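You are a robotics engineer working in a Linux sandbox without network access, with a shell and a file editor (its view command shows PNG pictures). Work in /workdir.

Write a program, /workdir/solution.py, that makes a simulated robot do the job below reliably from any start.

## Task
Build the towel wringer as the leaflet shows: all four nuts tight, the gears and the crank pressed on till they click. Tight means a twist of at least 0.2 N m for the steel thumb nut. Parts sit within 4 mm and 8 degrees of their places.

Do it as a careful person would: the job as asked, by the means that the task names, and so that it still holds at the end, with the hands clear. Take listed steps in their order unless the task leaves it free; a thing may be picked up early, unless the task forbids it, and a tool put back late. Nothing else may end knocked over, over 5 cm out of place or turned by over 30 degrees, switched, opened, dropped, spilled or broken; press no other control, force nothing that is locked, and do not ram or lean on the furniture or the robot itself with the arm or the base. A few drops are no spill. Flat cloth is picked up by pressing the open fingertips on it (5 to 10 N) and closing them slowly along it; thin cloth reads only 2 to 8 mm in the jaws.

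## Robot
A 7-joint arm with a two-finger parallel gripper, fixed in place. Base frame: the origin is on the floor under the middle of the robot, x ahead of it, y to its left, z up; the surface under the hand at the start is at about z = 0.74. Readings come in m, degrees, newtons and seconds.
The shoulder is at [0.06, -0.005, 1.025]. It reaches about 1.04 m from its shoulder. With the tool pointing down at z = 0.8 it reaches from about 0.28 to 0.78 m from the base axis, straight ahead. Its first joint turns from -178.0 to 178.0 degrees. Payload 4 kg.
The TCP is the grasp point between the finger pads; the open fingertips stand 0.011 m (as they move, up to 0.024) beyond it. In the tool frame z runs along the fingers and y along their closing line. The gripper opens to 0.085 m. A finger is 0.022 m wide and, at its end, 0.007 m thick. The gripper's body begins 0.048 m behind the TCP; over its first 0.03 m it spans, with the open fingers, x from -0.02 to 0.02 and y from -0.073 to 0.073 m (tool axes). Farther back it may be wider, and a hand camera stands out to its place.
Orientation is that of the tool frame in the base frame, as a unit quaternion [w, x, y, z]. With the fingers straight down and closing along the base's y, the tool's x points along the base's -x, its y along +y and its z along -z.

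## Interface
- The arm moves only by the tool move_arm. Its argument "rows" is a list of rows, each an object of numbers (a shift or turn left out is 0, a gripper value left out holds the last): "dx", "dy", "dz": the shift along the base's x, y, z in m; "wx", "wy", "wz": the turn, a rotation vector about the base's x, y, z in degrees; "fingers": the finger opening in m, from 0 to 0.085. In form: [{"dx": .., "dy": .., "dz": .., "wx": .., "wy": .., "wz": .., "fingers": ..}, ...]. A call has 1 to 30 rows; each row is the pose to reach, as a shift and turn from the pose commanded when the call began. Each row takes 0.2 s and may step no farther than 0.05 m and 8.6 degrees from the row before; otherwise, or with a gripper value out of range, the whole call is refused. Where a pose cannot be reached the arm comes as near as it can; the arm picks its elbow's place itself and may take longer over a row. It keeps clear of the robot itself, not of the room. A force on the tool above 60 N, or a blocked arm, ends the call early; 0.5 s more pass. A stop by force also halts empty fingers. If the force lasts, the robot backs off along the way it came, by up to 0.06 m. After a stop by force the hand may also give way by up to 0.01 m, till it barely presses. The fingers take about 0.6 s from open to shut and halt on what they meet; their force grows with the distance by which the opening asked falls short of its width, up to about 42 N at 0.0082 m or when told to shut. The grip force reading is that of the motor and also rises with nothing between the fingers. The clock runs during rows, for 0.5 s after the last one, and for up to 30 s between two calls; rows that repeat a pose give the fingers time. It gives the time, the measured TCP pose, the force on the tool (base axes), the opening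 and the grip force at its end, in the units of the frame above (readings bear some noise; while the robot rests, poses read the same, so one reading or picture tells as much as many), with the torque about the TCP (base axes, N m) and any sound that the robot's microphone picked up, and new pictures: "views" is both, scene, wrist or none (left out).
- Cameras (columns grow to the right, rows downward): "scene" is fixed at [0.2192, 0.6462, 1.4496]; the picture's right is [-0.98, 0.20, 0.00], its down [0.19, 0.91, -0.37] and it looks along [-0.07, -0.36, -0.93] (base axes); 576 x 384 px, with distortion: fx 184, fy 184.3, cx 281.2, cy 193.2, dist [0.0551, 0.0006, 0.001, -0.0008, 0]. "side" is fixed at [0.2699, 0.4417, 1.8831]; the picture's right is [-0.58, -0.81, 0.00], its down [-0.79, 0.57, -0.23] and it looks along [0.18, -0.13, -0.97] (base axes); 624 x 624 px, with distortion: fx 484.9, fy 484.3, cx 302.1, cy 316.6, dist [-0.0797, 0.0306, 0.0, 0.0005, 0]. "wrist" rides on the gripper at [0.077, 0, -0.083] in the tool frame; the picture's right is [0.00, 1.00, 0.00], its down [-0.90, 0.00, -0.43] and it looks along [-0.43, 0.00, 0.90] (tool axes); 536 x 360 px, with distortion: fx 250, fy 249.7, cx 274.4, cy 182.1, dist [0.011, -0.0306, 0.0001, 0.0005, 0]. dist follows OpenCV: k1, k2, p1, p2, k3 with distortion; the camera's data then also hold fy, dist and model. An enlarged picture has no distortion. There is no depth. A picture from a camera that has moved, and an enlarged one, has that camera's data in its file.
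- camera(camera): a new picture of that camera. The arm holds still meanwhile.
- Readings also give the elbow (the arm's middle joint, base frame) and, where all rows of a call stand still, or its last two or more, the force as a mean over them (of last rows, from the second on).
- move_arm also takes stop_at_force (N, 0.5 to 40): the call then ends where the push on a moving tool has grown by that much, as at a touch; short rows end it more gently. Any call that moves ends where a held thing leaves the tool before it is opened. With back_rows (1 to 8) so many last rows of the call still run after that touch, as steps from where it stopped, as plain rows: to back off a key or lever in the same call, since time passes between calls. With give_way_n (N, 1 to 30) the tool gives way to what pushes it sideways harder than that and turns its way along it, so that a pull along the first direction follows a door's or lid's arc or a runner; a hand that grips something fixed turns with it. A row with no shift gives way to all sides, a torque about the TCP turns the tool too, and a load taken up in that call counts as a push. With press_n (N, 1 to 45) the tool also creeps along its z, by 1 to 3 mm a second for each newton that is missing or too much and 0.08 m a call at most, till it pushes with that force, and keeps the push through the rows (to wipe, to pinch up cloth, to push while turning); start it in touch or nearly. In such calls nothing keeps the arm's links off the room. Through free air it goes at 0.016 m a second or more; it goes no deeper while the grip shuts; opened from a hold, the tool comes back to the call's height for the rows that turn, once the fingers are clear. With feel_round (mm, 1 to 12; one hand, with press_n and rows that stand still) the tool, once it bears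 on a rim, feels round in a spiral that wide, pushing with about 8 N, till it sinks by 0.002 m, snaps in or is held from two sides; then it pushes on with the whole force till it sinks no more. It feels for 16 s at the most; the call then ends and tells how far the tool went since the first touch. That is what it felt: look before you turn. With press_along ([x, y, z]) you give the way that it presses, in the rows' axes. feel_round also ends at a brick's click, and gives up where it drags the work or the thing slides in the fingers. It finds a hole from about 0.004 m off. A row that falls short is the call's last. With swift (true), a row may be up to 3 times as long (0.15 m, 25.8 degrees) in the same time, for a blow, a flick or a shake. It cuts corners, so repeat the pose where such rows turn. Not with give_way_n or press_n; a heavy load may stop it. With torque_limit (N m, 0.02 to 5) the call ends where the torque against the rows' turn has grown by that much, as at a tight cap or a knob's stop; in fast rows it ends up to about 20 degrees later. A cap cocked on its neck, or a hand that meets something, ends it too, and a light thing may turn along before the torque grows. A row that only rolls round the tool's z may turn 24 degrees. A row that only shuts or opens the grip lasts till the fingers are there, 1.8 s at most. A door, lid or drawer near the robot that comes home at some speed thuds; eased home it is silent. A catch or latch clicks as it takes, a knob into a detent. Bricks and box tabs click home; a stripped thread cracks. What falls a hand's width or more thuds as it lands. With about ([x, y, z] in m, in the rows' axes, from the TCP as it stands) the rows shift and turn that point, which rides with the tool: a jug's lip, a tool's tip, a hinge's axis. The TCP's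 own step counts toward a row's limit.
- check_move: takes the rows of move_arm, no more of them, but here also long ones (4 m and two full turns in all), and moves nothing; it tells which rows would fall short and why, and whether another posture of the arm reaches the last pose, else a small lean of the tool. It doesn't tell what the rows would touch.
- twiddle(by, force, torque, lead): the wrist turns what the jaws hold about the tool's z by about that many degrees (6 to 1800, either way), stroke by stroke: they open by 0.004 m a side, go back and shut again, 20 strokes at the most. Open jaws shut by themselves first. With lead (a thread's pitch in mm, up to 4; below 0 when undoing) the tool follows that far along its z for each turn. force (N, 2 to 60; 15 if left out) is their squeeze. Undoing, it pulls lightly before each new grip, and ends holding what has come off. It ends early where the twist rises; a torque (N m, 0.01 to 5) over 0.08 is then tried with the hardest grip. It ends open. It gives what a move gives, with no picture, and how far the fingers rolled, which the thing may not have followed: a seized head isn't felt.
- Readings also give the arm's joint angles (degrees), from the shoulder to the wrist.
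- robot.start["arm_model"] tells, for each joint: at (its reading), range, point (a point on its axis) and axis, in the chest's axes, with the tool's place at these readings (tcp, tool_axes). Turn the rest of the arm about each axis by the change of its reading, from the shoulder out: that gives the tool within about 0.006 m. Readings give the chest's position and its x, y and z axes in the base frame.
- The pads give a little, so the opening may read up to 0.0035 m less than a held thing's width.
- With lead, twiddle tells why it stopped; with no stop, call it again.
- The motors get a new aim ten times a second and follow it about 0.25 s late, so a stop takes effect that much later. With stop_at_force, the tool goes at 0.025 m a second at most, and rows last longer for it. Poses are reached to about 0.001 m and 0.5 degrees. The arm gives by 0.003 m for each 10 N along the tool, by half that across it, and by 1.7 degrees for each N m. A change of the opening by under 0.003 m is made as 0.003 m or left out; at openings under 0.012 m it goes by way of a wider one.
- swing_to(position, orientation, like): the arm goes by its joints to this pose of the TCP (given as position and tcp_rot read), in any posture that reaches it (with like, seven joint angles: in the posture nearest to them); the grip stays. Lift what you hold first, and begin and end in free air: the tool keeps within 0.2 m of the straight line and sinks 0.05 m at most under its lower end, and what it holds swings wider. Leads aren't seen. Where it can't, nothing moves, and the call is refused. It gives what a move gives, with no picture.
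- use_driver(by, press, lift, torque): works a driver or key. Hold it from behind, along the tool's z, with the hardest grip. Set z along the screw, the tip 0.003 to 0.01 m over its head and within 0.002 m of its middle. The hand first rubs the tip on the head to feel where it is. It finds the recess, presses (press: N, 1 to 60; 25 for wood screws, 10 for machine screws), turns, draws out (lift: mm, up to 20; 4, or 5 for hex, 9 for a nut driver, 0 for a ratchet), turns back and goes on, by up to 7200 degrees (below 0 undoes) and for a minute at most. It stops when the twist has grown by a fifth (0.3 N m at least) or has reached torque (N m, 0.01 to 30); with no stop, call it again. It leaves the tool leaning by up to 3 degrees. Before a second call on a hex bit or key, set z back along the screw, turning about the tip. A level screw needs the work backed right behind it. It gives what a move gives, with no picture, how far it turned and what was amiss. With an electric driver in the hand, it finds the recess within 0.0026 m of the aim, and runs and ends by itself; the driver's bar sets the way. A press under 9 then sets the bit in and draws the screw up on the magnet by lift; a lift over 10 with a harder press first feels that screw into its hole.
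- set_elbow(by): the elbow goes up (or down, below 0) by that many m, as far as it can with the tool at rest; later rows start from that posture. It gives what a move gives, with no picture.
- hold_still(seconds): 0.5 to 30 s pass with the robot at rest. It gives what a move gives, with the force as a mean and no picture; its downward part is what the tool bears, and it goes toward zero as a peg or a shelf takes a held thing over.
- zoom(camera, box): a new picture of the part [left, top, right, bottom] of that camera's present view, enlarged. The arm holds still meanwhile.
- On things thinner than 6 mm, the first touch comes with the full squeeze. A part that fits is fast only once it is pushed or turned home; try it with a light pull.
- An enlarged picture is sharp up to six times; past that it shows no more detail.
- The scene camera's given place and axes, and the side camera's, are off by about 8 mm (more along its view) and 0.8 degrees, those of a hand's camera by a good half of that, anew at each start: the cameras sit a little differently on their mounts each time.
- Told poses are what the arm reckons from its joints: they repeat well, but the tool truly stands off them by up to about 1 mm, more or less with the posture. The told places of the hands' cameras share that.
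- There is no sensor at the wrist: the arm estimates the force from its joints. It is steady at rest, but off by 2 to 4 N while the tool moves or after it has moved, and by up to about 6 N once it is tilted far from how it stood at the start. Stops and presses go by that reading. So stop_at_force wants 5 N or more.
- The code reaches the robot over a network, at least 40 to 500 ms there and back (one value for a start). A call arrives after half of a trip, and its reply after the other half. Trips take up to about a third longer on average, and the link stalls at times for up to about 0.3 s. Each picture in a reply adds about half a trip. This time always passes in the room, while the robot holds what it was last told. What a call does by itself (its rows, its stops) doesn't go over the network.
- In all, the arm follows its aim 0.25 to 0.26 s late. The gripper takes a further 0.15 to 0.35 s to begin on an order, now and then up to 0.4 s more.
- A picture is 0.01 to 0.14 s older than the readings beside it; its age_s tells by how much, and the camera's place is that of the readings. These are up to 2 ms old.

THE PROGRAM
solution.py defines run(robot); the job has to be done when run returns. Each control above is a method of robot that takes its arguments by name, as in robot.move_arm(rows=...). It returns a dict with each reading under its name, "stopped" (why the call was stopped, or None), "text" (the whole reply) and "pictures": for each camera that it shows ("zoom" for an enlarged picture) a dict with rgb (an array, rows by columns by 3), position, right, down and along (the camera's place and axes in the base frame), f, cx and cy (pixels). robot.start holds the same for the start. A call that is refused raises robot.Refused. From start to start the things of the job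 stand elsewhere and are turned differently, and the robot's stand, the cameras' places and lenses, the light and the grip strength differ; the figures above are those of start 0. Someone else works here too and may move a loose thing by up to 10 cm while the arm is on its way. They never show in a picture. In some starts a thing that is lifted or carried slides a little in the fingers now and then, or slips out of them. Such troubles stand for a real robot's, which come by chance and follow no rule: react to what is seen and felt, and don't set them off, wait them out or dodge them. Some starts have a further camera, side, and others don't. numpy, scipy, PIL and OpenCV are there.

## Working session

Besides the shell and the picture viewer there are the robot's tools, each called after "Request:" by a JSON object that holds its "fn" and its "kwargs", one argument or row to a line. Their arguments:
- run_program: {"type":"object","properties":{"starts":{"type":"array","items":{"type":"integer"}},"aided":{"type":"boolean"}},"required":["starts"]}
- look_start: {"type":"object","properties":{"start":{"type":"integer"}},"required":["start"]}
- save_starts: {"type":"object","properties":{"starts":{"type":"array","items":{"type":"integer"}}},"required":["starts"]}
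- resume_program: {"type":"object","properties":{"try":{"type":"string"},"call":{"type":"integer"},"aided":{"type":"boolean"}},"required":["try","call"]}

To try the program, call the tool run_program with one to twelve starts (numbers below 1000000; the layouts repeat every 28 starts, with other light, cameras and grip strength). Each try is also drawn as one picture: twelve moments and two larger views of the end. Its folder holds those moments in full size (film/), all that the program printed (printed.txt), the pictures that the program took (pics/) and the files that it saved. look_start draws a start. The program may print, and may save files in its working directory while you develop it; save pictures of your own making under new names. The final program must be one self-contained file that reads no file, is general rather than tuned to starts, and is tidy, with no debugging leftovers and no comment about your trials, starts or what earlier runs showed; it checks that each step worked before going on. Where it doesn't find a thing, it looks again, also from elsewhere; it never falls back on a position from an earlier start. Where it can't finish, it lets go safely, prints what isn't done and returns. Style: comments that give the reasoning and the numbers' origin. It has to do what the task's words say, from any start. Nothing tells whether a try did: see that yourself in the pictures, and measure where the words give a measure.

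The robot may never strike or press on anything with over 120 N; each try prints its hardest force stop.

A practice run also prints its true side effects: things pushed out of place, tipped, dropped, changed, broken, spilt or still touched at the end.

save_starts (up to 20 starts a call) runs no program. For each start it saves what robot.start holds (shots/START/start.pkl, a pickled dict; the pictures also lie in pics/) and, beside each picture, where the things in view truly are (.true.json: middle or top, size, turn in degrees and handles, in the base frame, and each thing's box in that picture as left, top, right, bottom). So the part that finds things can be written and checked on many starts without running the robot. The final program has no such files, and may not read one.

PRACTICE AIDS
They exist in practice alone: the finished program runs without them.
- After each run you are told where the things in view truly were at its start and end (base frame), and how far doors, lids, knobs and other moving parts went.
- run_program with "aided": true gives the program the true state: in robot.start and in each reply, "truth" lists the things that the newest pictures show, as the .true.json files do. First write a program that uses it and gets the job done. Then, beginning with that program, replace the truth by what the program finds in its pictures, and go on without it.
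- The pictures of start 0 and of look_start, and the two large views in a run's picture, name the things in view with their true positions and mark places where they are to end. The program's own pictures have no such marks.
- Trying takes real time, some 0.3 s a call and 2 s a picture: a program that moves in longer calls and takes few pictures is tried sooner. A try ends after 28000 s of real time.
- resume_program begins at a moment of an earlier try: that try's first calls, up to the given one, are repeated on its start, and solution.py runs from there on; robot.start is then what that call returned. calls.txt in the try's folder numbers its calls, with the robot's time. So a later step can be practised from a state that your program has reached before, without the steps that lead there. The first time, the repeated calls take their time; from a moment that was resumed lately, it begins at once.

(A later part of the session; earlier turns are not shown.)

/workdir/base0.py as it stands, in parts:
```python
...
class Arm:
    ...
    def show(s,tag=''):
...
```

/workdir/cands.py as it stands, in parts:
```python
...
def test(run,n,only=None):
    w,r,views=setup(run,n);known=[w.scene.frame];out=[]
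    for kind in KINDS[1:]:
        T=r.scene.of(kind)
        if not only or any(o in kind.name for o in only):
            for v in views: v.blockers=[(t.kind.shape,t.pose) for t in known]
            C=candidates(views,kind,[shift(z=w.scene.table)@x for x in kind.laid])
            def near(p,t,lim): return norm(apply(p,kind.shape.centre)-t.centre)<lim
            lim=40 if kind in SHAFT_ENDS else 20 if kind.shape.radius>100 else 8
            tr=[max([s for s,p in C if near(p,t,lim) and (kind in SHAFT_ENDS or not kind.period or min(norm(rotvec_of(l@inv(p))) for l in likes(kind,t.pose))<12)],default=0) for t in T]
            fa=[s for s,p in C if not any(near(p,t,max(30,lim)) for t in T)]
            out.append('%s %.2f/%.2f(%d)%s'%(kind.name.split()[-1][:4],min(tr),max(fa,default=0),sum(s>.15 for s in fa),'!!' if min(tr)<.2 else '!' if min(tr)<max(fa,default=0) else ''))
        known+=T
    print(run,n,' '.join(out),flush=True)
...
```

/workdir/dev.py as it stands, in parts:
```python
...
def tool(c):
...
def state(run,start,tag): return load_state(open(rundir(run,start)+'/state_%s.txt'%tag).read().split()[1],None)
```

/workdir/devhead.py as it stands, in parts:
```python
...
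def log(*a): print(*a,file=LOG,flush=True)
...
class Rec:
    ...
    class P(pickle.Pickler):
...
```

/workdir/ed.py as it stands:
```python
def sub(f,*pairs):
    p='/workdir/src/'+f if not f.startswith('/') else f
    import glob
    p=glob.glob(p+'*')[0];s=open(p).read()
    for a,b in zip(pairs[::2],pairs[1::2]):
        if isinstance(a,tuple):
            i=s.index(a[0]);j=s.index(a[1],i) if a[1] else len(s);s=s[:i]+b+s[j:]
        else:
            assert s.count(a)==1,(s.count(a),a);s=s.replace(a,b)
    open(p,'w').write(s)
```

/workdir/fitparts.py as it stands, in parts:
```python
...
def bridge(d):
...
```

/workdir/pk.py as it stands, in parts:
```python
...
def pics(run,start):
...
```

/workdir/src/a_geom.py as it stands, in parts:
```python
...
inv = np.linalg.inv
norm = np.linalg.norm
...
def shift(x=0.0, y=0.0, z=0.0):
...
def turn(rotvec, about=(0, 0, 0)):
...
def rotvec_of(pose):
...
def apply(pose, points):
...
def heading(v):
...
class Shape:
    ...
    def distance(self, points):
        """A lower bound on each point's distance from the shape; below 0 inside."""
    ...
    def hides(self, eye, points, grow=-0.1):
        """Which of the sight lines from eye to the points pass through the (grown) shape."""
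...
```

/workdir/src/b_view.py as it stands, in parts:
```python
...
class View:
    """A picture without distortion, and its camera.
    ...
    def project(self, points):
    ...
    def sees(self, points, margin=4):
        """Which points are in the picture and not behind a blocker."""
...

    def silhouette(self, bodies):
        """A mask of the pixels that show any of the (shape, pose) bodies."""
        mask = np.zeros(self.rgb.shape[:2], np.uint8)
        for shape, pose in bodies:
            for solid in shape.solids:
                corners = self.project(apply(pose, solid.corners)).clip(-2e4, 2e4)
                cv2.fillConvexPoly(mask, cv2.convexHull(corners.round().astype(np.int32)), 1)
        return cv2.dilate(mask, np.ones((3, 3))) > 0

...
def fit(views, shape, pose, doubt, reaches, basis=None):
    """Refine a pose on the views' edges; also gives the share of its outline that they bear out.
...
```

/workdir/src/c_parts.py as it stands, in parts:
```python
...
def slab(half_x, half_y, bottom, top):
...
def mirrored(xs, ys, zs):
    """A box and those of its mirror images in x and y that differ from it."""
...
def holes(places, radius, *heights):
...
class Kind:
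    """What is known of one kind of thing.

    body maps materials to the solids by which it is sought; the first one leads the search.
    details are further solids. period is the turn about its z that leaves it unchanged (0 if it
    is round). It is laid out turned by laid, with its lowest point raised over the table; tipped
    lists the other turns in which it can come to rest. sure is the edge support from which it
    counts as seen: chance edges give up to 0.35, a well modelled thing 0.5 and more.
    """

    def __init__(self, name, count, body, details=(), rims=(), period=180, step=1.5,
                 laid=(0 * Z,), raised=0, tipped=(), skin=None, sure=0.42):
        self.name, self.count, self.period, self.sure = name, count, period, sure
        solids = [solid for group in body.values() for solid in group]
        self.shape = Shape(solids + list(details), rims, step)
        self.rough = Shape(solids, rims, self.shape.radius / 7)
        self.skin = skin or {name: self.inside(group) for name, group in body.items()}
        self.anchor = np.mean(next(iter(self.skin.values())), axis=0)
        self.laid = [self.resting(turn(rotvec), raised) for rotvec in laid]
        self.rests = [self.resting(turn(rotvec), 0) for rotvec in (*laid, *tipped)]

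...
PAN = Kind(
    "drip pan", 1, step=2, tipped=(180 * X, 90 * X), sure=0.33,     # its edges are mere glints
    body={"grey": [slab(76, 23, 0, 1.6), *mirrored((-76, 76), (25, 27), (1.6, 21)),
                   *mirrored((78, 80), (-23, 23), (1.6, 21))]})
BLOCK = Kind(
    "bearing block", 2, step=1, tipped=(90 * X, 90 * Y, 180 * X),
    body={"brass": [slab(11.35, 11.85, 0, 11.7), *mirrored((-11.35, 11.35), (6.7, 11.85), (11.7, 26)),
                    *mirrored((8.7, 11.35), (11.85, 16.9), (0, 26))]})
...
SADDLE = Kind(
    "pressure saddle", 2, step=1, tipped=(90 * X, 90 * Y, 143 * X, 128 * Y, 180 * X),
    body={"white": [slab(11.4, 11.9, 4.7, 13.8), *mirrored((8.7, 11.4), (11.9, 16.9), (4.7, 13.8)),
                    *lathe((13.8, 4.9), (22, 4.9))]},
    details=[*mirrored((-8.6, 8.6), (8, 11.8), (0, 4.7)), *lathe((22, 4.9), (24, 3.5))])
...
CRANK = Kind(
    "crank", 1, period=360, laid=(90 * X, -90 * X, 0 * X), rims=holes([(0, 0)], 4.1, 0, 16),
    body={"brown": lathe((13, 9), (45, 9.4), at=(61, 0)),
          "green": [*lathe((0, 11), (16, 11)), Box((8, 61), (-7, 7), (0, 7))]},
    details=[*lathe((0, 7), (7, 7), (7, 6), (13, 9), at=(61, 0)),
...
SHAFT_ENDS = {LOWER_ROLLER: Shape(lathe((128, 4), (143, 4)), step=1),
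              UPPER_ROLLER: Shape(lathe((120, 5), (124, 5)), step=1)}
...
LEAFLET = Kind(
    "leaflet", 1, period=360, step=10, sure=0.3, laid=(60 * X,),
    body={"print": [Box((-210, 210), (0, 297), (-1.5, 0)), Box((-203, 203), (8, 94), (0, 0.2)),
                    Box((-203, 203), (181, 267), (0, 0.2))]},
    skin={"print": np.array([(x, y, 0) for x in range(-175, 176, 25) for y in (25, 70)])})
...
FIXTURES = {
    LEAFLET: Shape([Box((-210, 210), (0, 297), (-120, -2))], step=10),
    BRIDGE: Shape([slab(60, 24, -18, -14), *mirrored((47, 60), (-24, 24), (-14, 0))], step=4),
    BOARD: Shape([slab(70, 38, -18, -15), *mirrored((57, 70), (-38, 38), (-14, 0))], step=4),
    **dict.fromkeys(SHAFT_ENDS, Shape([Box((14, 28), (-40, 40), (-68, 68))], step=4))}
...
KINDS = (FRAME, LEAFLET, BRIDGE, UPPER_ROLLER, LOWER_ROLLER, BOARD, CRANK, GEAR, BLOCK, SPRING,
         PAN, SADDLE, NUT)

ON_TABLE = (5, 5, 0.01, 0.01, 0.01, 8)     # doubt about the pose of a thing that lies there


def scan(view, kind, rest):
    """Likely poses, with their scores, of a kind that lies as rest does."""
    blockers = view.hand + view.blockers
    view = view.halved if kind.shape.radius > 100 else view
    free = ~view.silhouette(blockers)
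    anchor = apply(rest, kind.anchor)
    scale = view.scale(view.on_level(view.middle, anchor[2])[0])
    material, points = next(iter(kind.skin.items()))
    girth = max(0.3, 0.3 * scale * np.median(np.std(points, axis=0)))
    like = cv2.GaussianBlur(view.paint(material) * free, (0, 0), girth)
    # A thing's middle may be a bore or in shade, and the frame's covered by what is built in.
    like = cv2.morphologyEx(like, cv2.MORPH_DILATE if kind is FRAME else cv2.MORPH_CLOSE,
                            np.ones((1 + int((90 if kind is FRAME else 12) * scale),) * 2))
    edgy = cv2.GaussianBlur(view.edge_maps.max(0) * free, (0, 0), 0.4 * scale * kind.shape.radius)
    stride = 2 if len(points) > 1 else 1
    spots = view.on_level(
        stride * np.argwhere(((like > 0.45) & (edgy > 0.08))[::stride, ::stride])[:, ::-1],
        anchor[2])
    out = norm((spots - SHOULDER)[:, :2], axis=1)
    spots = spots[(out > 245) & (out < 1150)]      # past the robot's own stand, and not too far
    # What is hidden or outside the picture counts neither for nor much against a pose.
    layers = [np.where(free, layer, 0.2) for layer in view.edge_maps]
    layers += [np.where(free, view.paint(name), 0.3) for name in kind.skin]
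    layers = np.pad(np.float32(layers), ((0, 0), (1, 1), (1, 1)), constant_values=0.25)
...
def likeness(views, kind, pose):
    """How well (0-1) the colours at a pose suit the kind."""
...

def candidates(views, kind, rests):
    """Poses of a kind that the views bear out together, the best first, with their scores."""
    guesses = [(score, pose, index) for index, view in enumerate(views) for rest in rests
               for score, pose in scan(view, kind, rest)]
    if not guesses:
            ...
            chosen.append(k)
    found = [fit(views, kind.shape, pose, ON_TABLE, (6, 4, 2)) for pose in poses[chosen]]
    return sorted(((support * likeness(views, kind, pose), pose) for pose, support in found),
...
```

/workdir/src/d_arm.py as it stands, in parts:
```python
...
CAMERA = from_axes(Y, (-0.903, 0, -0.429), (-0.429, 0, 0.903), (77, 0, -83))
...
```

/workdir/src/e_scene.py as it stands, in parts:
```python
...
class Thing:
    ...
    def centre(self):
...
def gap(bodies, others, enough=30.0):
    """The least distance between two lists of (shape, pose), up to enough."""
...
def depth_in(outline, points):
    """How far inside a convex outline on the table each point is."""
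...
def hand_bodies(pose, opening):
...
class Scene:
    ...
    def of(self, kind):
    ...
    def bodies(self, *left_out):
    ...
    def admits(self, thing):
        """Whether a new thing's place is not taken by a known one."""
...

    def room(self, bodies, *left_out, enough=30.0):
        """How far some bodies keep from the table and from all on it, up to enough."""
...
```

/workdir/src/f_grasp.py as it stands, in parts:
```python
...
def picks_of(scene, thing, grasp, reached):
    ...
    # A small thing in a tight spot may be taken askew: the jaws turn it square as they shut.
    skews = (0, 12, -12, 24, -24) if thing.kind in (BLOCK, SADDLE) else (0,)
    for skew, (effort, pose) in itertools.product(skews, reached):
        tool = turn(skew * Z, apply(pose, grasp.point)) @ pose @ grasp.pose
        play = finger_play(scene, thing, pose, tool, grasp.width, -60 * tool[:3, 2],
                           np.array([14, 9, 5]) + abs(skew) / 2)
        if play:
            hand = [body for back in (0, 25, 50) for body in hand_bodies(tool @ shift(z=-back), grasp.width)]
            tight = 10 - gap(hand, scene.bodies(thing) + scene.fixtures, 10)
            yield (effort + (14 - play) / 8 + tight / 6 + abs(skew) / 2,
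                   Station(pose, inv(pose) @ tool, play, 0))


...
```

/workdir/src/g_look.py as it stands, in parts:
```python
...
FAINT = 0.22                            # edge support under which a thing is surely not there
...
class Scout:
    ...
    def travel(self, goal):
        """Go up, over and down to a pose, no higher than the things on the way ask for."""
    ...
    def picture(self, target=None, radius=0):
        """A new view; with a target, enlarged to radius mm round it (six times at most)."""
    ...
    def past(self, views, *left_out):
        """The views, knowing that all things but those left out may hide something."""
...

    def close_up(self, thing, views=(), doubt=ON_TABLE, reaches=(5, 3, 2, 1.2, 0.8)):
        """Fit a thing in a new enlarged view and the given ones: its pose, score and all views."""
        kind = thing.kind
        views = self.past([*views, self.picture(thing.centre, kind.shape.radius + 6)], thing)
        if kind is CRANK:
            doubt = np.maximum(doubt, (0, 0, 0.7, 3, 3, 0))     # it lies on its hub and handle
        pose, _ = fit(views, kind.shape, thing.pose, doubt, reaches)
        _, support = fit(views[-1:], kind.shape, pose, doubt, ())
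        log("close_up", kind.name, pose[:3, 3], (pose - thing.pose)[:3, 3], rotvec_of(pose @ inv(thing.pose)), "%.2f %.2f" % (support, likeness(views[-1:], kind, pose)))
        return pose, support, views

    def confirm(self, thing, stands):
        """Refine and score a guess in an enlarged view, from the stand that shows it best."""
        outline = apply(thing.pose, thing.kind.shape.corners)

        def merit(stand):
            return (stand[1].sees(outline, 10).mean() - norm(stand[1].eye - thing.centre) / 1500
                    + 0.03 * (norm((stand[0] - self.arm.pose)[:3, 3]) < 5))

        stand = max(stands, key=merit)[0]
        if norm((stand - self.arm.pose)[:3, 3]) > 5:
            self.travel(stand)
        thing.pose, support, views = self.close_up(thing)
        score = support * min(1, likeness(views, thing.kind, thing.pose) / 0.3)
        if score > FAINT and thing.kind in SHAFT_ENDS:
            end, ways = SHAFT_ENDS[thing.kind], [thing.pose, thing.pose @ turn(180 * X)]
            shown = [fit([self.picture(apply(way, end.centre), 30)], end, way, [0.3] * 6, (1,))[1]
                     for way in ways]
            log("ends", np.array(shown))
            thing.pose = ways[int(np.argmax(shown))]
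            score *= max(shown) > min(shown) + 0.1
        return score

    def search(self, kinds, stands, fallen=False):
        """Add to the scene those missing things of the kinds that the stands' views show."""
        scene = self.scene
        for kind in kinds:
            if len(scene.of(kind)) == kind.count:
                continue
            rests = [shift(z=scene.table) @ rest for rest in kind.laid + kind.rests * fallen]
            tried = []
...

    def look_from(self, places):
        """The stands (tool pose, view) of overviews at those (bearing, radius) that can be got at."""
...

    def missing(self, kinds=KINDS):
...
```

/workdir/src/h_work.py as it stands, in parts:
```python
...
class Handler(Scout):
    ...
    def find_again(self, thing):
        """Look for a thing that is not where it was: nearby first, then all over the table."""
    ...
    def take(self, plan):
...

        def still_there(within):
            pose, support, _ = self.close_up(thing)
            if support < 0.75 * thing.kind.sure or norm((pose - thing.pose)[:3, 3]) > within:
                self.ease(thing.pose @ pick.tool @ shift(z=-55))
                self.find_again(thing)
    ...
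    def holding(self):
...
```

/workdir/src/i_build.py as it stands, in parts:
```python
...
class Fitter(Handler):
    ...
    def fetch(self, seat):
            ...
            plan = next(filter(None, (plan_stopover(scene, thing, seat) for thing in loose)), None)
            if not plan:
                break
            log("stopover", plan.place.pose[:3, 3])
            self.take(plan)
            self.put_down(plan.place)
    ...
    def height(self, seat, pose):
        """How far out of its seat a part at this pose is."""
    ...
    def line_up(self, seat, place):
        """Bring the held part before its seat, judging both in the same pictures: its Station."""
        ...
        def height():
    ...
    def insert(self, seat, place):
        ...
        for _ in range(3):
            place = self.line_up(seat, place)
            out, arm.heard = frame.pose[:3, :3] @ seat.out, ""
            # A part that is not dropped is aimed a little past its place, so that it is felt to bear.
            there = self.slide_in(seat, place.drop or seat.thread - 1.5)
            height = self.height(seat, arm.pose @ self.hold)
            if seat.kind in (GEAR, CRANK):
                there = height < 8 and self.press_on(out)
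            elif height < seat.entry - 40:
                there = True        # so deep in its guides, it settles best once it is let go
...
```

View /workdir/m.jpg

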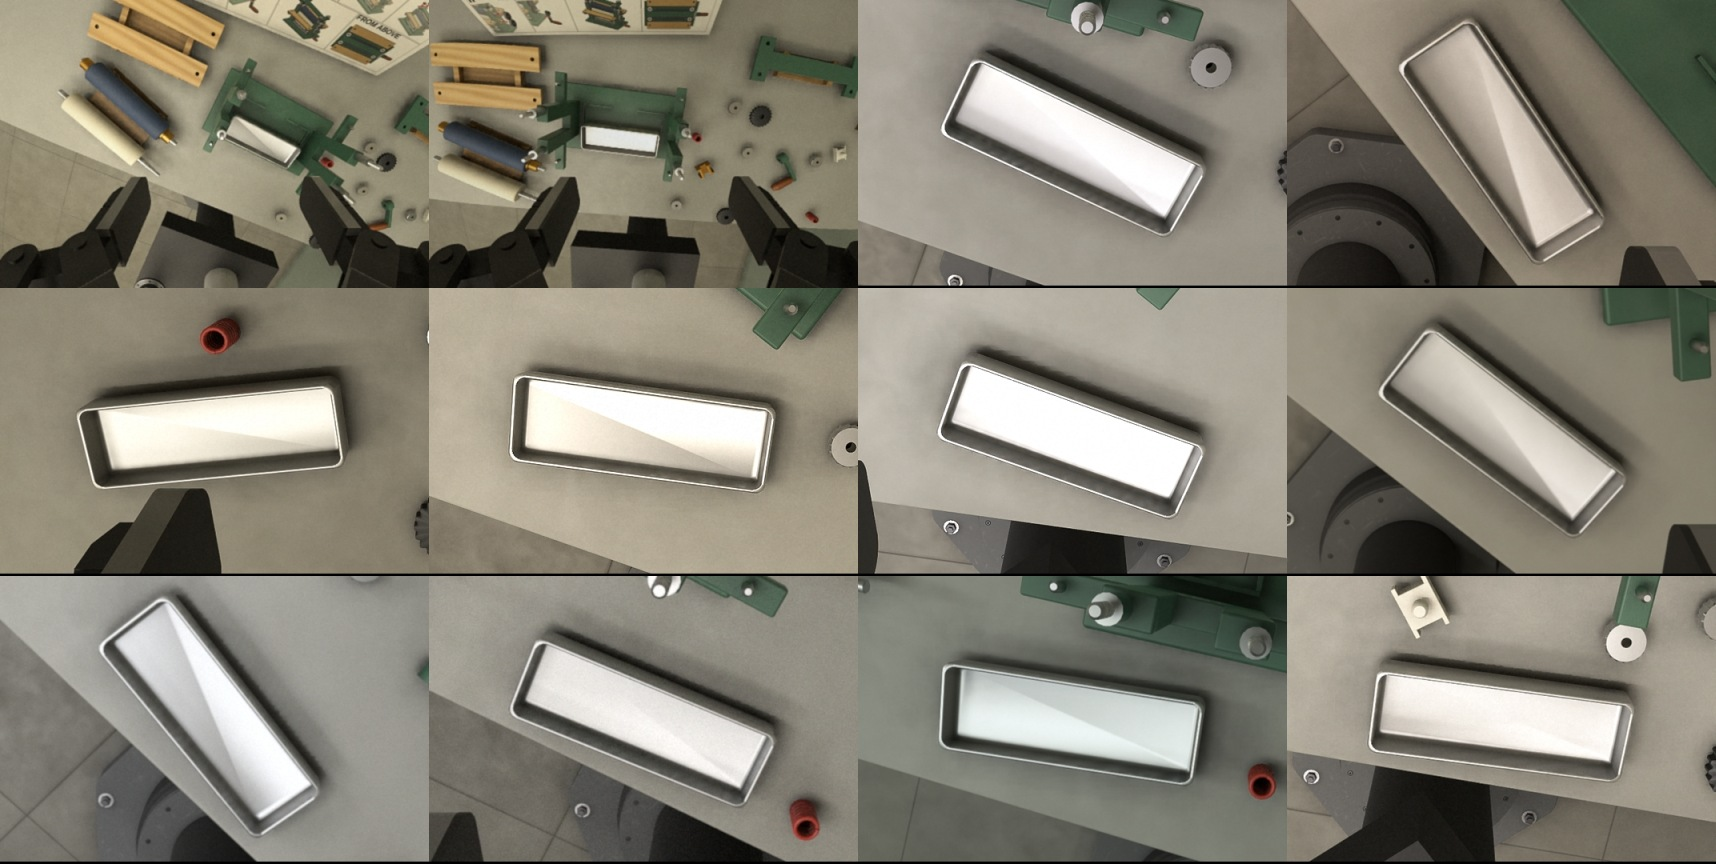

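```bash
cd /workdir && (K=pan python cands.py 32:52 32:56 32:57 32:60 32:61 32:63 > d1.txt & K=pan python cands.py 32:64 32:66 32:68 32:71 32:76 32:54 > d2.txt; wait; cat d1.txt d2.txt) && python - <<'E'
from ed import *
sub('c_','''    body={"grey": [slab(76, 23, 0, 1.6), *mirrored((-76, 76), (25, 27), (1.6, 21)),
                   *mirrored((78, 80), (-23, 23), (1.6, 21))]})
''','''    body={"grey": [slab(76, 23, 0, 1.6), *mirrored((-76, 76), (25, 27), (1.6, 21)),
                   *mirrored((78, 80), (-23, 23), (1.6, 21))]},
    skin={"white": np.array([(x, y, 2) for x in range(-60, 61, 15) for y in (-12, 0, 12)])})
''')
E
(K=pan python cands.py 32:52 32:56 32:57 32:60 32:61 32:63 > d1.txt & K=pan python cands.py 32:64 32:66 32:68 32:71 32:76 32:54 > d2.txt; wait; cat d1.txt d2.txt)
```

```text
32 52 pan 0.54/0.26(3)
32 56 pan 0.52/0.00(0)
32 57 pan 0.52/0.24(2)
32 60 pan 0.54/0.37(3)
32 61 pan 0.57/0.31(6)
32 63 pan 0.52/0.29(5)
32 64 pan 0.52/0.24(5)
32 66 pan 0.47/0.23(9)
32 68 pan 0.52/0.30(2)
32 71 pan 0.55/0.31(5)
32 76 pan 0.51/0.31(2)
32 54 pan 0.58/0.30(7)
32 52 pan 0.50/0.24(8)
32 56 pan 0.50/0.25(5)
32 57 pan 0.35/0.19(3)
32 60 pan 0.38/0.34(7)
32 61 pan 0.54/0.23(5)
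32 63 pan 0.47/0.33(8)
32 64 pan 0.42/0.26(8)
32 66 pan 0.47/0.25(10)
32 68 pan 0.51/0.32(5)
32 71 pan 0.55/0.30(8)
32 76 pan 0.49/0.26(10)
32 54 pan 0.55/0.31(9)
```

```bash
cd /workdir && python - <<'E'
from ed import *
sub('c_','''(1.6, 21))]},
    skin={"white": np.array([(x, y, 2) for x in range(-60, 61, 15) for y in (-12, 0, 12)])})
''','''(1.6, 21))]})
''',
'''ON_TABLE = (5, 5, 0.01, 0.01, 0.01, 8)     # doubt about the pose of a thing that lies there
''','''# The doubt about the pose of a thing that lies on the table, and of one that fell on other things.
ON_TABLE, ASKEW = (5, 5, 0.01, 0.01, 0.01, 8), (5, 5, 6, 8, 8, 8)
# The heights of those: the frame's base, the laden racks, the boards, the posts and the bridge.
LEDGES = (12, 26, 103, 150, 188)
''',
'free = ~view.silhouette(blockers)','free = ~view.silhouette(blockers, apply(rest, kind.shape.corners)[:, 2].min() + 2)',
'def candidates(views, kind, rests):','def candidates(views, kind, rests, doubt):',
'fit(views, kind.shape, pose, ON_TABLE, (6, 4, 2)) for pose in poses[chosen]','fit(views, kind.shape, pose, doubt, (6, 4, 2)) for pose in poses[chosen]')
sub('b_','''    def silhouette(self, bodies):
        """A mask of the pixels that show any of the (shape, pose) bodies."""
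''','''    def silhouette(self, bodies, height):
        """A mask of the pixels that show those pieces of some bodies that rise above a height."""
''','''                corners = self.project(apply(pose, solid.corners)).clip(-2e4, 2e4)
                cv2.fillConvexPoly(mask, cv2.convexHull(corners.round().astype(np.int32)), 1)
''','''                corners = apply(pose, solid.corners)
                if corners[:, 2].max() > height:
                    pixels = self.project(corners).clip(-2e4, 2e4).round().astype(np.int32)
                    cv2.fillConvexPoly(mask, cv2.convexHull(pixels), 1)
''')
E
sed -i 's/for x in kind.laid\])/for x in kind.laid],ON_TABLE)/' cands.py
cat > t.py <<'E'
exec(open('dev.py').read())
w=state(32,54,'survey');P=pics(32,54);views=[]
w.scene.things.remove(w.scene.of(PAN)[0])
for i in (56,57):
    v=View(P[i],w.white,w.mount);v.hand=hand_bodies(tool(P[i]),85)[:1];views.append(v)
print([t for t in P[56]['truth'] if 'pan' in t['name']])
for lev,d in (((0,),ON_TABLE),(LEDGES,ASKEW)):
    t0=time.time()
    for s,p in candidates(w.past(views),PAN,[shift(z=w.scene.table+h)@r for h in lev for r in PAN.rests],d):
        t=Thing(PAN,p);print('%.2f'%s,t.centre,p[2,:3],w.scene.admits(t),'%.1f'%w.scene.room([(PAN.shape,p)]),'%.0f'%depth_in(w.scene.extent,t.centre[None])[0])
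    print(time.time()-t0)
E
python t.py
```

```text
[{'name': 'drip pan', 'centre': [0.469, 0.095, 0.768], 'size': [0.16, 0.055, 0.022], 'yaw': 88.0, 'tilt': 10, 'foot_top_z': [0.752, 0.783]}]
0.41 [133.42 240.38 750.31] [-0. -0. -1.] True 0.0 -200
0.33 [192.62 205.9  766.81] [0. 1. 0.] True -0.0 -137
0.33 [254.84 143.94 750.31] [ 0.  0. -1.] True -0.0 -68
0.33 [254.8  144.03 750.31] [ 0.  0. -1.] True -0.0 -68
0.32 [585.68 113.52 766.81] [0. 1. 0.] True 0.0 137
0.32 [584.7   88.93 766.81] [ 0.  1. -0.] True 0.0 133
0.31 [255.96 394.22 750.31] [ 0.  0. -1.] True -0.0 -95
0.31 [255.92 394.79 750.31] [-0.  0. -1.] True -0.0 -95
0.30 [583.97  67.7  766.81] [-0.  1.  0.] True 0.0 129
0.27 [587.88  89.4  766.81] [-0.  1.  0.] True -0.0 130
0.27 [255.9  411.68 750.31] [ 0.  0. -1.] True -0.0 -98
0.27 [255.89 412.53 750.31] [ 0.  0. -1.] True -0.0 -99
0.21 [255.03 144.09 750.31] [ 0. -0.  1.] True -0.0 -68
12.346102476119995
0.50 [470.13  92.54 766.49] [-0.02 -0.16  0.99] True 0.4 151
0.46 [468.15  91.17 769.23] [-0.04 -0.13 -0.99] True 0.9 150
0.46 [436.77  94.35 761.64] [0.04 1.   0.04] False -8.3 118
0.46 [437.6   95.28 761.99] [0.   1.   0.01] False -5.0 119
0.45 [467.6   93.24 774.32] [0.04 0.09 1.  ] True 5.6 149
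0.45 [468.3   96.74 769.02] [ 0.04 -0.13 -0.99] True 0.3 149
0.44 [468.38  94.05 776.72] [0.05 0.06 1.  ] True 7.6 150
0.44 [467.83  90.03 761.85] [-0.09 -0.03 -1.  ] False -5.5 149
0.42 [466.59  92.47 769.84] [0.01 0.1  0.99] True 3.4 148
0.41 [468.38  91.57 777.86] [-0.06  0.06  1.  ] True 7.6 150
0.35 [505.78 352.23 791.67] [ 0.09  1.   -0.03] True -0.1 24
0.25 [461.95  79.88 803.22] [0.18 0.98 0.05] True -0.6 145
0.21 [460.52 100.13 783.67] [-0.02  1.   -0.05] True 2.7 141
130.4088842868805
```

```bash
cd /workdir && python - <<'E'
from ed import *
sub('c_','def scan(view, kind, rest):\n    """Likely poses, with their scores, of a kind that lies as rest does."""',
'def scan(view, kind, rest, props=()):\n    """Likely poses, with their scores, of a kind that lies as rest does, on one of props if given."""',
'''    free = ~view.silhouette(blockers, apply(rest, kind.shape.corners)[:, 2].min() + 2)
    anchor = apply(rest, kind.anchor)
''','''    anchor, foot = apply(rest, kind.anchor), apply(rest, kind.shape.corners)[:, 2].min()
    free = ~view.silhouette(blockers, foot + 2)
''',
'''    # What is hidden or outside''','''    if props:
        spots = spots[np.min([shape.distance(apply(inv(pose), spots + (foot - anchor[2]) * Z))
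                              for shape, pose in props], axis=0) < 5 + kind.shape.radius / 3]
    # What is hidden or outside''',
'''def candidates(views, kind, rests, doubt):''','def candidates(views, kind, rests, props=()):',
'scan(view, kind, rest)]','scan(view, kind, rest, props)]',
'''    found = [fit(views, kind.shape, pose, doubt, (6, 4, 2)) for pose in poses[chosen]]''',
'''    found = [fit(views, kind.shape, pose, ASKEW if props else ON_TABLE, (6, 4, 2))
             for pose in poses[chosen]]''')
sub('g_',('    def close_up','    def look_from'),'''    def close_up(self, thing, views=(), doubt=ON_TABLE, reaches=(5, 3, 2, 1.2, 0.8)):
        """Fit a thing in a new enlarged view and the given ones: its pose, score and all views."""
        kind = thing.kind
        views = self.past([*views, self.picture(thing.centre, kind.shape.radius + 6)], thing)
        pose, support = fit(views, kind.shape, thing.pose, np.maximum(doubt, kind.wobble), reaches)
        log("close_up", kind.name, pose[:3, 3], (pose - thing.pose)[:3, 3], rotvec_of(pose @ inv(thing.pose)), "%.2f %.2f" % (support, likeness(views, kind, pose)))
        return pose, support, views

    def lie_of(self, thing, views, support):
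        """The best of all the ways in which a fallen thing may lie there: its support and pose."""
        scene, kind = self.scene, thing.kind
        options = [(support - 0.05, thing.pose)]
        for rest, yaw in itertools.product(kind.rests, range(0, 360, 30)):
            flat = shift(z=scene.table) @ turn((heading(thing.pose[:, 0]) + yaw) * Z) @ rest
            way = thing.centre - apply(flat, kind.shape.centre)
            if way[2] < 15:
                options.append(fit(views, kind.shape, shift(*way[:2]) @ flat,
                                   np.maximum(ON_TABLE, kind.wobble), (6, 4, 3, 2, 1.2, 0.8))[::-1])
            pose, support = fit(views, kind.shape, shift(*way) @ flat, ASKEW, (6, 4, 3, 2, 1.2, 0.8))
            # Askew it must lean on something, and fit better than so loose a fit does anyway.
            if (-2 < gap([(kind.shape, pose)], scene.bodies() + scene.fixtures) < 3
                    and apply(pose, kind.shape.corners)[:, 2].min() > scene.table - 2):
                options.append((support - 0.06, pose))
        log("lie", np.array(sorted(map(first, options))[::-1][:8]), options[0][0], max(options, key=first)[1][2])
        return max(options, key=first)

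    def confirm(self, thing, stands, doubt, fallen):
        """Refine and score a guess in an enlarged view from the best stand; from two if it fell."""
        outline = apply(thing.pose, thing.kind.shape.corners)

        def merit(stand):
            return (stand[1].sees(outline, 10).mean() - norm(stand[1].eye - thing.centre) / 1500
                    + 0.03 * (norm((stand[0] - self.arm.pose)[:3, 3]) < 5))

        views = []
        for stand, _ in sorted(stands, key=merit, reverse=True)[:1 + fallen]:
            if norm((stand - self.arm.pose)[:3, 3]) > 5:
                self.travel(stand)
            thing.pose, support, views = self.close_up(thing, views, doubt)
            if support < FAINT:
                return 0
        if fallen:
            support, thing.pose = self.lie_of(thing, views, support)
        if thing.kind in SHAFT_ENDS:
            end, ways = SHAFT_ENDS[thing.kind], [thing.pose, thing.pose @ turn(180 * X)]
            shown = [fit([self.picture(apply(way, end.centre), 30)], end, way, [0.3] * 6, (1,))[1]
                     for way in ways]
            log("ends", np.array(shown))
            thing.pose = ways[int(np.argmax(shown))]
            support *= max(shown) > min(shown) + 0.1
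        return support * min(1, likeness(views, thing.kind, thing.pose) / 0.3)

    def guesses(self, kind, stands, fallen):
        """(hint, pose, doubt) of where a kind may lie: on the table, then on top of other things."""
        scene, views = self.scene, [view for _, view in stands]
        rests = [shift(z=scene.table) @ rest for rest in kind.laid + kind.rests * fallen]
        for hint, pose in candidates(self.past(views), kind, rests):
            yield hint, pose, ON_TABLE
        rests = [shift(z=scene.table + ledge) @ rest for ledge in LEDGES for rest in kind.rests * fallen]
        props = [body for body in scene.bodies() + scene.fixtures if body[0].radius < 200]
        for hint, pose in candidates(self.past(views), kind, rests, props):
            yield hint, pose, ASKEW

    def search(self, kinds, stands, fallen=False):
        """Add to the scene those missing things of the kinds that the stands' views show."""
        scene = self.scene
        for kind in self.missing(kinds):
            tried = []
            for hint, pose, doubt in self.guesses(kind, stands, fallen):
                thing = Thing(kind, pose)
                near = [score for score, other in tried if norm(thing.centre - other.centre) < 15]
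                if hint > 0.15 and len(near) < 2 and sum(near) < kind.sure + 0.1 and scene.admits(thing):
                    log("candidate", kind.name, "%.2f" % hint, thing.centre)
                    score = hint if kind is LEAFLET else self.confirm(thing, stands, doubt, fallen)
                    tried.append((score, thing))
                if len(scene.of(kind)) + sum(score > kind.sure + 0.1 for score, _ in tried) >= kind.count:
                    break
            for score, thing in sorted(tried, key=first, reverse=True):
                if score > kind.sure and len(scene.of(kind)) < kind.count and scene.admits(thing):
                    scene.things.append(thing)
                    if kind in FIXTURES and not fallen:
                        scene.fixtures.append((FIXTURES[kind], thing.pose))

''')
sub('c_','''lists the other turns in which it can come to rest. sure is the edge support from which it
    counts as seen: chance edges give up to 0.35, a well modelled thing 0.5 and more.''',
'''lists the other turns in which it can come to rest, and wobble is the doubt about those. sure
    is the edge support from which it counts as seen: chance edges give up to 0.35, a well
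    modelled thing 0.5 and more.''',
'tipped=(), skin=None, sure=0.42):\n        self.name, self.count, self.period, self.sure = name, count, period, sure',
'tipped=(), wobble=0, skin=None, sure=0.42):\n        self.name, self.count, self.period = name, count, period\n        self.wobble, self.sure = wobble, sure',
'''rims=holes([(0, 0)], 4.1, 0, 16),
''','''rims=holes([(0, 0)], 4.1, 0, 16),
    wobble=(0, 0, 0.7, 3, 3, 0),        # it lies on its hub and its handle
''')
E
sed -i 's/for x in kind.laid\],ON_TABLE)/for x in kind.laid])/' cands.py
python - <<'E'
exec(open('/workdir/dev.py').read())
for k in KINDS: print(k.name,k.shape.radius, len(k.rests))
print({k.name:s.radius for k,s in FIXTURES.items()},Scene().fixtures[0][0].radius)
E
cat res.py rbody.py; grep -n -B1 -A3 '^ *102 \|^ *99 ' runs/032_start54/calls.txt | head -20
```

```text
frame 175.2883338958985 1
leaflet 257.20220158466765 1
bridge 120.84705209478632 1
upper roller 119.14617073158499 1
lower roller 128.6353761606814 1
feed board 115.1911454930456 1
crank 49.401315771950856 3
gear 23.341807984815574 1
bearing block 24.15434743477869 4
spring 14.82194319244275 2
drip pan 83.90023837868401 3
pressure saddle 21.653175286779533 6
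thumb nut 14.577379737113253 2
{'leaflet': np.float64(263.88112854086404), 'bridge': np.float64(65.24568951279464), 'feed board': np.float64(80.15609770940699), 'lower roller': np.float64(79.20227269466452), 'upper roller': np.float64(79.20227269466452)} 248.4074274251879
import sys,glob
# usage: res.py run start tag  -> builds solution.py that resumes there
d=glob.glob('/workdir/runs/%03d_start%s*'%(int(sys.argv[1]),sys.argv[2]))[0]
n,s=open(d+'/state_%s.txt'%sys.argv[3]).read().split()
src=''.join(open(f).read() for f in sorted(glob.glob('/workdir/src/*.py'))+['/workdir/devhead.py','/workdir/body.py'])
src+='\nSTATE=%r\ndef resume(robot):\n    robot=Rec(robot);robot.n=%s;w=load_state(STATE,robot);w.__class__=globals().get("Dev",Fitter);w.filled=getattr(w,"filled",{});return w\n'%(s,n)+open('/workdir/rbody.py').read()
open('/workdir/solution.py','w').write(src);compile(src,'s','exec');print(d.split('/')[-1],n)
def run(robot):
    w=resume(robot);job(w,17)
98-98 247.9 s move_arm
99:99 249.3 s move_arm
100-100 250.1 s move_arm
101-101 251.7 s move_arm
102:102 253.2 s move_arm
103-103 258.0 s swing_to
104-104 264.7 s swing_to
105-105 265.9 s move_arm
```

```bash
cd /workdir && python - <<'E'
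from ed import *
sub('g_','''        props = [body for body in scene.bodies() + scene.fixtures if body[0].radius < 200]
''','''        # Nothing stays on the largest bodies, which are the leaflet and the robot's column.
        props = [body for body in scene.bodies() + scene.fixtures if body[0].radius < 200]
''')
sub('e_','''    def room(self''','''    def screens(self, thing, pose, tool):
        """Whether other things hide much of a thing at a pose from the camera on the tool."""
        eye, points = apply(tool, CAMERA[:3, 3]), apply(pose, thing.kind.rough.points)
        return np.mean(np.any([shape.hides(apply(inv(at), eye), apply(inv(at), points), 1.0)
                               for shape, at in self.bodies(thing)], axis=0)) > 0.4

    def room(self''')
sub('h_','''        def still_there(within):
''','''        def still_there(within):
            if self.scene.screens(thing, thing.pose, arm.pose):
                return
''')
sub('f_','''    skews = (0, 12, -12, 24, -24) if thing.kind in (BLOCK, SADDLE) else (0,)
    for skew, (effort, pose) in itertools.product(skews, reached):
        tool = turn(skew * Z, apply(pose, grasp.point)) @ pose @ grasp.pose
''','''    skews = (0, 12, -12, 24, -24) if thing.kind in (BLOCK, SADDLE) else (0,)
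    for skew, blind, (effort, pose) in itertools.product(skews, (False, True), reached):
        tool = turn(skew * Z, apply(pose, grasp.point)) @ pose @ grasp.pose
        if scene.screens(thing, pose, tool @ shift(z=-55)) != blind:
            continue
''','tight / 6 + abs(skew) / 2,','tight / 6 + abs(skew) / 2 + 2 * blind,')
sub('i_','''            if not plan:
                break
            log("stopover"''','''            if not plan:
                self.find_again(loose[0])       # it may lie otherwise than was thought
                break
            log("stopover"''',
'''            place = self.line_up(seat, place)
''','''            try:
                place = self.line_up(seat, place)
            except Trouble:
                beside = np.cross((inv(frame.pose) @ arm.pose @ self.hold - seat.pose)[:3, 3], seat.out)
                if self.holding() or norm(beside) > 4:
                    raise
                break       # it slipped out right before its seat, and may have fallen in
''')
E
K='lower roller,feed board,drip pan' python holds.py 32 52 57 60 63 64 | cut -c1-200
```

```text
52 91 drip pan [-0.5  0.7  0.2] [-0.3  0.1 -0.1] 0.45 [ 0.  -0.5 -0. ] [0.3 3.8 0.4] 0.46  err [-0.7  0.9  0.1] span -2 0.8s
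52 97 drip pan [ 0.6  0.7 -0.2] [-0.1  0.3 -0.1] 0.44 [ 0.  -0.2 -0. ] [ 0.1  3.2 -0.2] 0.44  err [ 0.2 -1.1 -1.3] span -1 0.8s
52 100 drip pan [ 0.2  0.4 -0.1] [ 0.1  0.3 -0.1] 0.39 [-0.1 -0.2 -0. ] [-0.1  2.9 -0.2] 0.45  err [ 0.5 -1.  -0.4] span -1 0.7s
52 205 lower rol [ 0.   0.1 -0. ] [-0.   0.7 -0.2] 0.62 [-1.6  0.1 -0. ] [ 0.   1.1 -0.2] 0.70  err [ 0.6  2.  -0.8] span -0 0.7s
52 211 lower rol [0.3 0.  0. ] [-0.   1.  -0.2] 0.62 [-1.4  0.1 -0. ] [ 0.   1.4 -0.4] 0.77 SLID err [ 0.5 -0.3 -0.9] span 1 0.7s
52 214 lower rol [ 0.   0.3 -0. ] [-0.  -0.1 -0. ] 0.71 [-0.2 -0.2  0.9] [ 0.  -2.7 -0.3] 0.62  err [ 0.7 -0.2 -0.6] span -6 0.7s
52 234 feed boar [-0.2 -0.4  0.1] [ 0.2 -0.3 -0.3] 0.84 [0.5 0.1 3.2] [-1.1 -3.1  0.3] 0.37  err [-0.2  0.2  0. ] span 1 0.3s
52 240 feed boar [-0.2 -0.1  0.1] [ 0.1 -0.  -0.1] 0.85 [ 0.2 -0.7  1.3] [ 2.4 -6.  -0.7] 0.38  err [ 0.2 -0.2  0.3] span 0 0.3s
52 243 feed boar [-0.2  0.1  0.1] [ 0.2 -0.4 -0.2] 0.86 [ 0.1 -0.5  2.1] [ 2.5 -5.8 -0.8] 0.38  err [0.  0.2 0.1] span 0 0.3s
52 263 feed boar [-0.1 -0.3  0. ] [-0.1 -0.7  0.2] 0.82 [-2.3 -0.1  4.6] [0.9 3.1 0. ] 0.66  err [-0.3  0.2  0.2] span 1 0.3s
52 270 feed boar [-0.1  0.1  0.1] [-0.2 -0.1  0.2] 0.82 [ 0.1 -0.6  2.2] [ 3.7 -8.2 -0.8] 0.51  err [ 0.4 -0.2  0.5] span 1 0.4s
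52 273 feed boar [-0.1 -0.3  0.1] [-0.1 -0.   0. ] 0.82 [ 0.3 -0.3 -0. ] [2.2 1.2 0. ] 0.58  err [-0.1 -0.7 -0.7] span -2 0.4s
57 86 drip pan [-0.2 -0.7  0.1] [ 0.  -0.4  0. ] 0.48 [ 0.2 -0.5 -0.2] [ 0.2 -2.  -0.2] 0.49  err [ 0.4  1.1 -0.3] span -0 0.7s
57 106 drip pan [-0.4 -0.6  0.1] [ 0.2 -0.  -0. ] 0.47 [ 0.2 -0.6 -0.1] [ 0.1 -2.  -0.3] 0.51  err [ 1.   1.7 -0.5] span -0 0.7s
57 112 drip pan [ 0.3 -0.7 -0.1] [ 0.3 -0.3 -0. ] 0.45 [ 0.6 -0.4 -0.3] [ 0.3 -1.7 -0.1] 0.44  err [-1.3 -0.1 -0.5] span -2 0.7s
57 115 drip pan [ 0.2 -0.7 -0.1] [ 0.3 -0.3 -0. ] 0.47 [ 0.5 -0.5 -0. ] [ 0.4 -1.4  0. ] 0.46  err [-0.5  0.2 -0.3] span -2 0.7s
57 216 lower rol [-0.1  0.2 -0. ] [-0.   0.3 -0.1] 0.64 [ 0.1 -0.2  2. ] [-0.  -2.4 -0.5] 0.53  err [ 0.2  1.5 -0.6] span 0 0.8s
57 222 lower rol [-0.1  0.4 -0. ] [-0.   0.4 -0. ] 0.69 [-0.3  0.1  0. ] [-0.  -2.1 -0.3] 0.60  err [ 0.   1.8 -0.2] span -1 0.8s
57 225 lower rol [-0.2  0.  -0. ] [-0.   0.3 -0.1] 0.68 [-0.1 -0.6  2. ] [ 0.  -3.  -0.6] 0.56  err [-0.3  1.8 -0.6] span -1 0.8s
57 245 feed boar [ 0.1  0.1 -0. ] [-0.2  0.   0.2] 0.84 [-0.7  0.2  1.2] [0.1 1.2 0.1] 0.81  err [0.1 0.6 0.1] span 0 0.3s
57 251 feed boar [-0.2 -0.3  0.1] [ 0.1 -1.   0.1] 0.73 [-0.2 -0.5  3. ] [0.3 0.6 0.2] 0.82 SLID err [-0.4  0.1 -0. ] span 1 0.3s
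57 254 feed boar [ 0.1  0.1 -0. ] [-0.  0.  0.] 0.82 [-0.5  0.8  3.2] [-5.5 10.3 -1.5] 0.46  err [-0.6  0.3  0.1] span 0 0.3s
57 284 feed boar [ 0.3 -0.1 -0.2] [ 0.2  0.2 -0.2] 0.83 [-0.6 -0.   1.1] [-0.1  1.5 -0.2] 0.79  err [0.1 0.1 0.1] span 0 0.3s
57 290 feed boar [-0.6  0.   0.3] [-0.  -1.5  0.1] 0.75 [-0.1  0.3  3.5] [ 0.4 -0.1 -0.1] 0.86 SLID err [-0.4  0.6  1.1] span -2 0.3s
57 293 feed boar [ 0.2 -0.2 -0.1] [-0.   0.2  0. ] 0.85 [-0.6 -0.1  1.5] [ 0.2  1.6 -0. ] 0.82  err [-0.6  0.6  2.1] span -3 0.3s
60 91 drip pan [ 0.   0.4 -0. ] [-0.1 -0.7  0.1] 0.48 [ 0.2  0.3 -0. ] [-0.  -2.1  0.2] 0.53  err [ 0.5 -0.3 -0.2] span 0 0.7s
60 97 drip pan [-0.2 -0.5  0.1] [ 0.3 -0.2  0. ] 0.47 [ 0.   0.9 -0. ] [-0.2 -1.7  0.2] 0.48  err [-0.7  0.7 -1.1] span -1 0.7s
60 100 drip pan [-0.1  0.8  0. ] [-0.1 -0.4 -0.1] 0.50 [-0.4  0.6 -0.3] [-0.2  1.9 -0.4] 0.46  err [-0.5 -0.8 -1.3] span -1 0.7s
60 214 lower rol [ 0.2 -0.1 -0. ] [-0.   0.1 -0.2] 0.68 [ 0.7  0.6 -0.3] [-0.  -8.1  0.5] 0.27  err [-0.2  0.3 -0.2] span -2 0.8s
60 220 lower rol [ 0.2 -0.2 -0. ] [-0.   0.3 -0.2] 0.82 [0.3 0.1 0.5] [-0.  -1.6  0.1] 0.65  err [ 0.1  0.1 -0.9] span -3 0.8s
60 223 lower rol [-0.  0. -0.] [-0.   0.2 -0.2] 0.83 [0.  0.3 0.2] [-0.  -1.4 -0. ] 0.69  err [-0.  -0.1 -0.5] span -3 0.7s
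60 243 feed boar [ 0.3 -0.  -0.2] [-0.   0.1  0.1] 0.86 [-0.1 -0.1  0.9] [0.2 1.  0.1] 0.85  err [-0.3 -0.2 -0.3] span 1 0.3s
60 249 feed boar [-0.1 -0.1  0.1] [-0.1 -0.8  0.2] 0.74 [ 0.  -0.2  4. ] [0.5 1.3 0.2] 0.86 SLID err [ 0.2  0.7 -0.1] span 2 0.3s
60 252 feed boar [ 0.2 -0.4 -0.1] [ 0.  0. -0.] 0.86 [-0.6 -0.4  1. ] [ 0.1  1.2 -0. ] 0.80  err [-0.9  0.9 -0.6] span -2 0.3s
60 272 feed boar [ 0.1 -0.3 -0.1] [ 0.  -0.   0.1] 0.84 [-0.8 -0.3  0.9] [0.5 1.1 0.1] 0.81  err [ 0.2  0.7 -0.5] span 1 0.3s
60 278 feed boar [-0. -0.  0.] [ 0.1  0.  -0. ] 0.84 [-2.2 -0.1  2.1] [0.4 2.4 0.2] 0.71  err [ 0.3  0.3 -0.7] span -1 0.3s
60 281 feed boar [-0.1 -0.1  0.1] [-0. -0.  0.] 0.85 [-2.2 -0.2  2.2] [0.5 2.3 0.2] 0.72  err [ 0.4 -0.2  0.2] span -1 0.3s
63 103 drip pan [-0.4 -0.6  0.1] [ 0.  -0.6  0.2] 0.45 [-0.  -0.4 -0.3] [ 0.2 -2.7 -0. ] 0.47  err [ 0.2  0.5 -0.4] span 0 0.7s
63 109 drip pan [-0.  -0.3  0. ] [-0.  -0.1 -0. ] 0.50 [ 0.1 -0.3 -0.3] [ 0.  -1.4 -0.2] 0.49  err [ 0.7 -0.1  0.5] span -1 0.7s
63 112 drip pan [ 0.  -0.4 -0. ] [-0.1 -0.1 -0. ] 0.48 [-0.  -0.2 -0. ] [0.2 1.6 0.1] 0.49  err [-0.  -0.3 -0.9] span -1 0.7s
63 210 lower rol [-0.3 -0.4 -0. ] [-0.   0.4 -0. ] 0.63 [-1.5 -0.3  1.4] [ 0.   2.3 -0.1] 0.57  err [-0.2  1.9 -0.1] span 0 0.7s
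63 216 lower rol [ 0.5 -0.3  0. ] [0.  0.9 0.2] 0.58 [-1.2 -0.3 -0. ] [0.  1.3 0.2] 0.74 SLID err [ 0.8 -0.1 -0.2] span 2 0.7s
63 219 lower rol [0.7 0.1 0. ] [ 0.  -0.1  0.1] 0.68 [ 0.3  0.6 -0. ] [ 0.  -2.5  0.1] 0.57  err [ 0.   0.3 -0.7] span -6 0.7s
63 239 feed boar [-0.5 -0.1  0.3] [-0.  -0.2  0.1] 0.82 [-2.2  0.2  5.2] [-0.1  3.8  0. ] 0.60  err [-0.3 -0.1  0.3] span 1 0.3s
63 245 feed boar [-0.4 -0.2  0.2] [-0.1  0.3  0.2] 0.80 [-0.9  0.6  5.9] [-4.  14.  -1.1] 0.33  err [-0.2 -0.2  0.1] span 1 0.3s
63 248 feed boar [-0.4 -0.2  0.2] [0.  0.3 0.1] 0.80 [0.1 0.2 0. ] [-2.1 -6.7  0.7] 0.35  err [-0.2 -0.2  0.1] span -1 0.3s
63 269 feed boar [-0.2 -0.3  0.1] [ 0.3 -0.1 -0.2] 0.80 [-1.  -0.4  1.4] [ 0.5  1.  -0.1] 0.78  err [ 0.2 -0.   0.5] span 1 0.3s
63 276 feed boar [-0.2  0.   0.1] [ 0.1  0.4 -0.1] 0.79 [ 0.1 -0.2  0. ] [3.8 5.4 0.7] 0.41  err [ 0.8 -0.4 -0.3] span -0 0.3s
63 279 feed boar [-0.1  0.2  0.1] [ 0.1  0.5 -0.1] 0.80 [ 0.3  0.1 -0. ] [3.  2.2 0.1] 0.56  err [ 0.  -0.2 -0.4] span 0 0.3s
64 99 drip pan [-0.3 -0.3  0.1] [ 0.3 -0.1 -0. ] 0.36 [ 0.4 -0.5 -0.5] [ 0.2 -2.4 -0.2] 0.45 SLID err [-0.2 -0.   0.9] span 7 0.8s
64 105 drip pan [-0.8 -0.1  0.3] [ 0.2 -0.1  0.1] 0.42 [ 0.6  0.6 -0. ] [-0.2  6.6 -0. ] 0.41  err [-0.6  0.4  1.2] span -8 0.8s
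64 108 drip pan [ 0.  -0.3 -0. ] [0.2 0.  0. ] 0.41 [-0.1  0.7  0. ] [-0.3  5.9 -0.2] 0.43  err [-1.   0.2  0.6] span -8 0.8s
64 181 lower rol [ 0.3 -0.1  0. ] [ 0.  -0.1 -0.2] 0.60 [0.5 0.5 2.3] [-0.  -2.9  0.3] 0.44  err [-0.7  1.8 -0.3] span -2 0.8s
64 187 lower rol [ 0.3 -0.3 -0. ] [ 0.   0.7 -0. ] 0.59 [-1.4 -0.1 -0. ] [ 0.   0.9 -0.2] 0.72 SLID err [-0.6  0.2 -1.1] span 1 0.7s
64 190 lower rol [0.2 0.1 0. ] [-0.  -0.8 -0. ] 0.76 [ 0.2  0.1 -0. ] [ 0.  -1.  -0.1] 0.76  err [ 0.3  0.3 -0.1] span -4 0.8s
64 210 feed boar [ 0.4 -0.  -0.2] [-0.  -0.2  0.1] 0.80 [-0.5 -0.   2. ] [0.3 1.6 0.1] 0.76  err [-0.6  0.1  0.5] span 1 0.3s
64 216 feed boar [ 0.3 -0.2 -0.2] [-0.1 -0.2  0.2] 0.81 [-0.8 -0.1  1.8] [0.3 1.6 0. ] 0.75  err [ 0.  -0.3 -0. ] span -1 0.3s
64 219 feed boar [ 0.2 -0.1 -0.1] [-0.2 -0.2  0.2] 0.80 [-0.8  0.   1.4] [0.2 1.3 0.1] 0.76  err [-0.4 -0.5  0.4] span -1 0.3s
64 250 feed boar [ 0.8 -0.3 -0.4] [ 0.1 -0.5 -0.1] 0.78 [ 0.3 -0.3  2.1] [ 0.1  1.2 -0.1] 0.76  err [-0.  -0.   0.5] span 1 0.3s
64 256 feed boar [ 0.6  0.1 -0.4] [ 0.2 -0.1 -0.1] 0.78 [-0.6 -0.1  2.3] [0.1 2.2 0. ] 0.64  err [-0.2 -0.6  0.4] span 1 0.4s
64 259 feed boar [ 0.4  0.1 -0.3] [ 0.1 -0.4 -0. ] 0.78 [-0.7 -0.   2.4] [-0.   1.8  0. ] 0.71  err [-0.6 -0.7 -0. ] span 0 0.4s
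```

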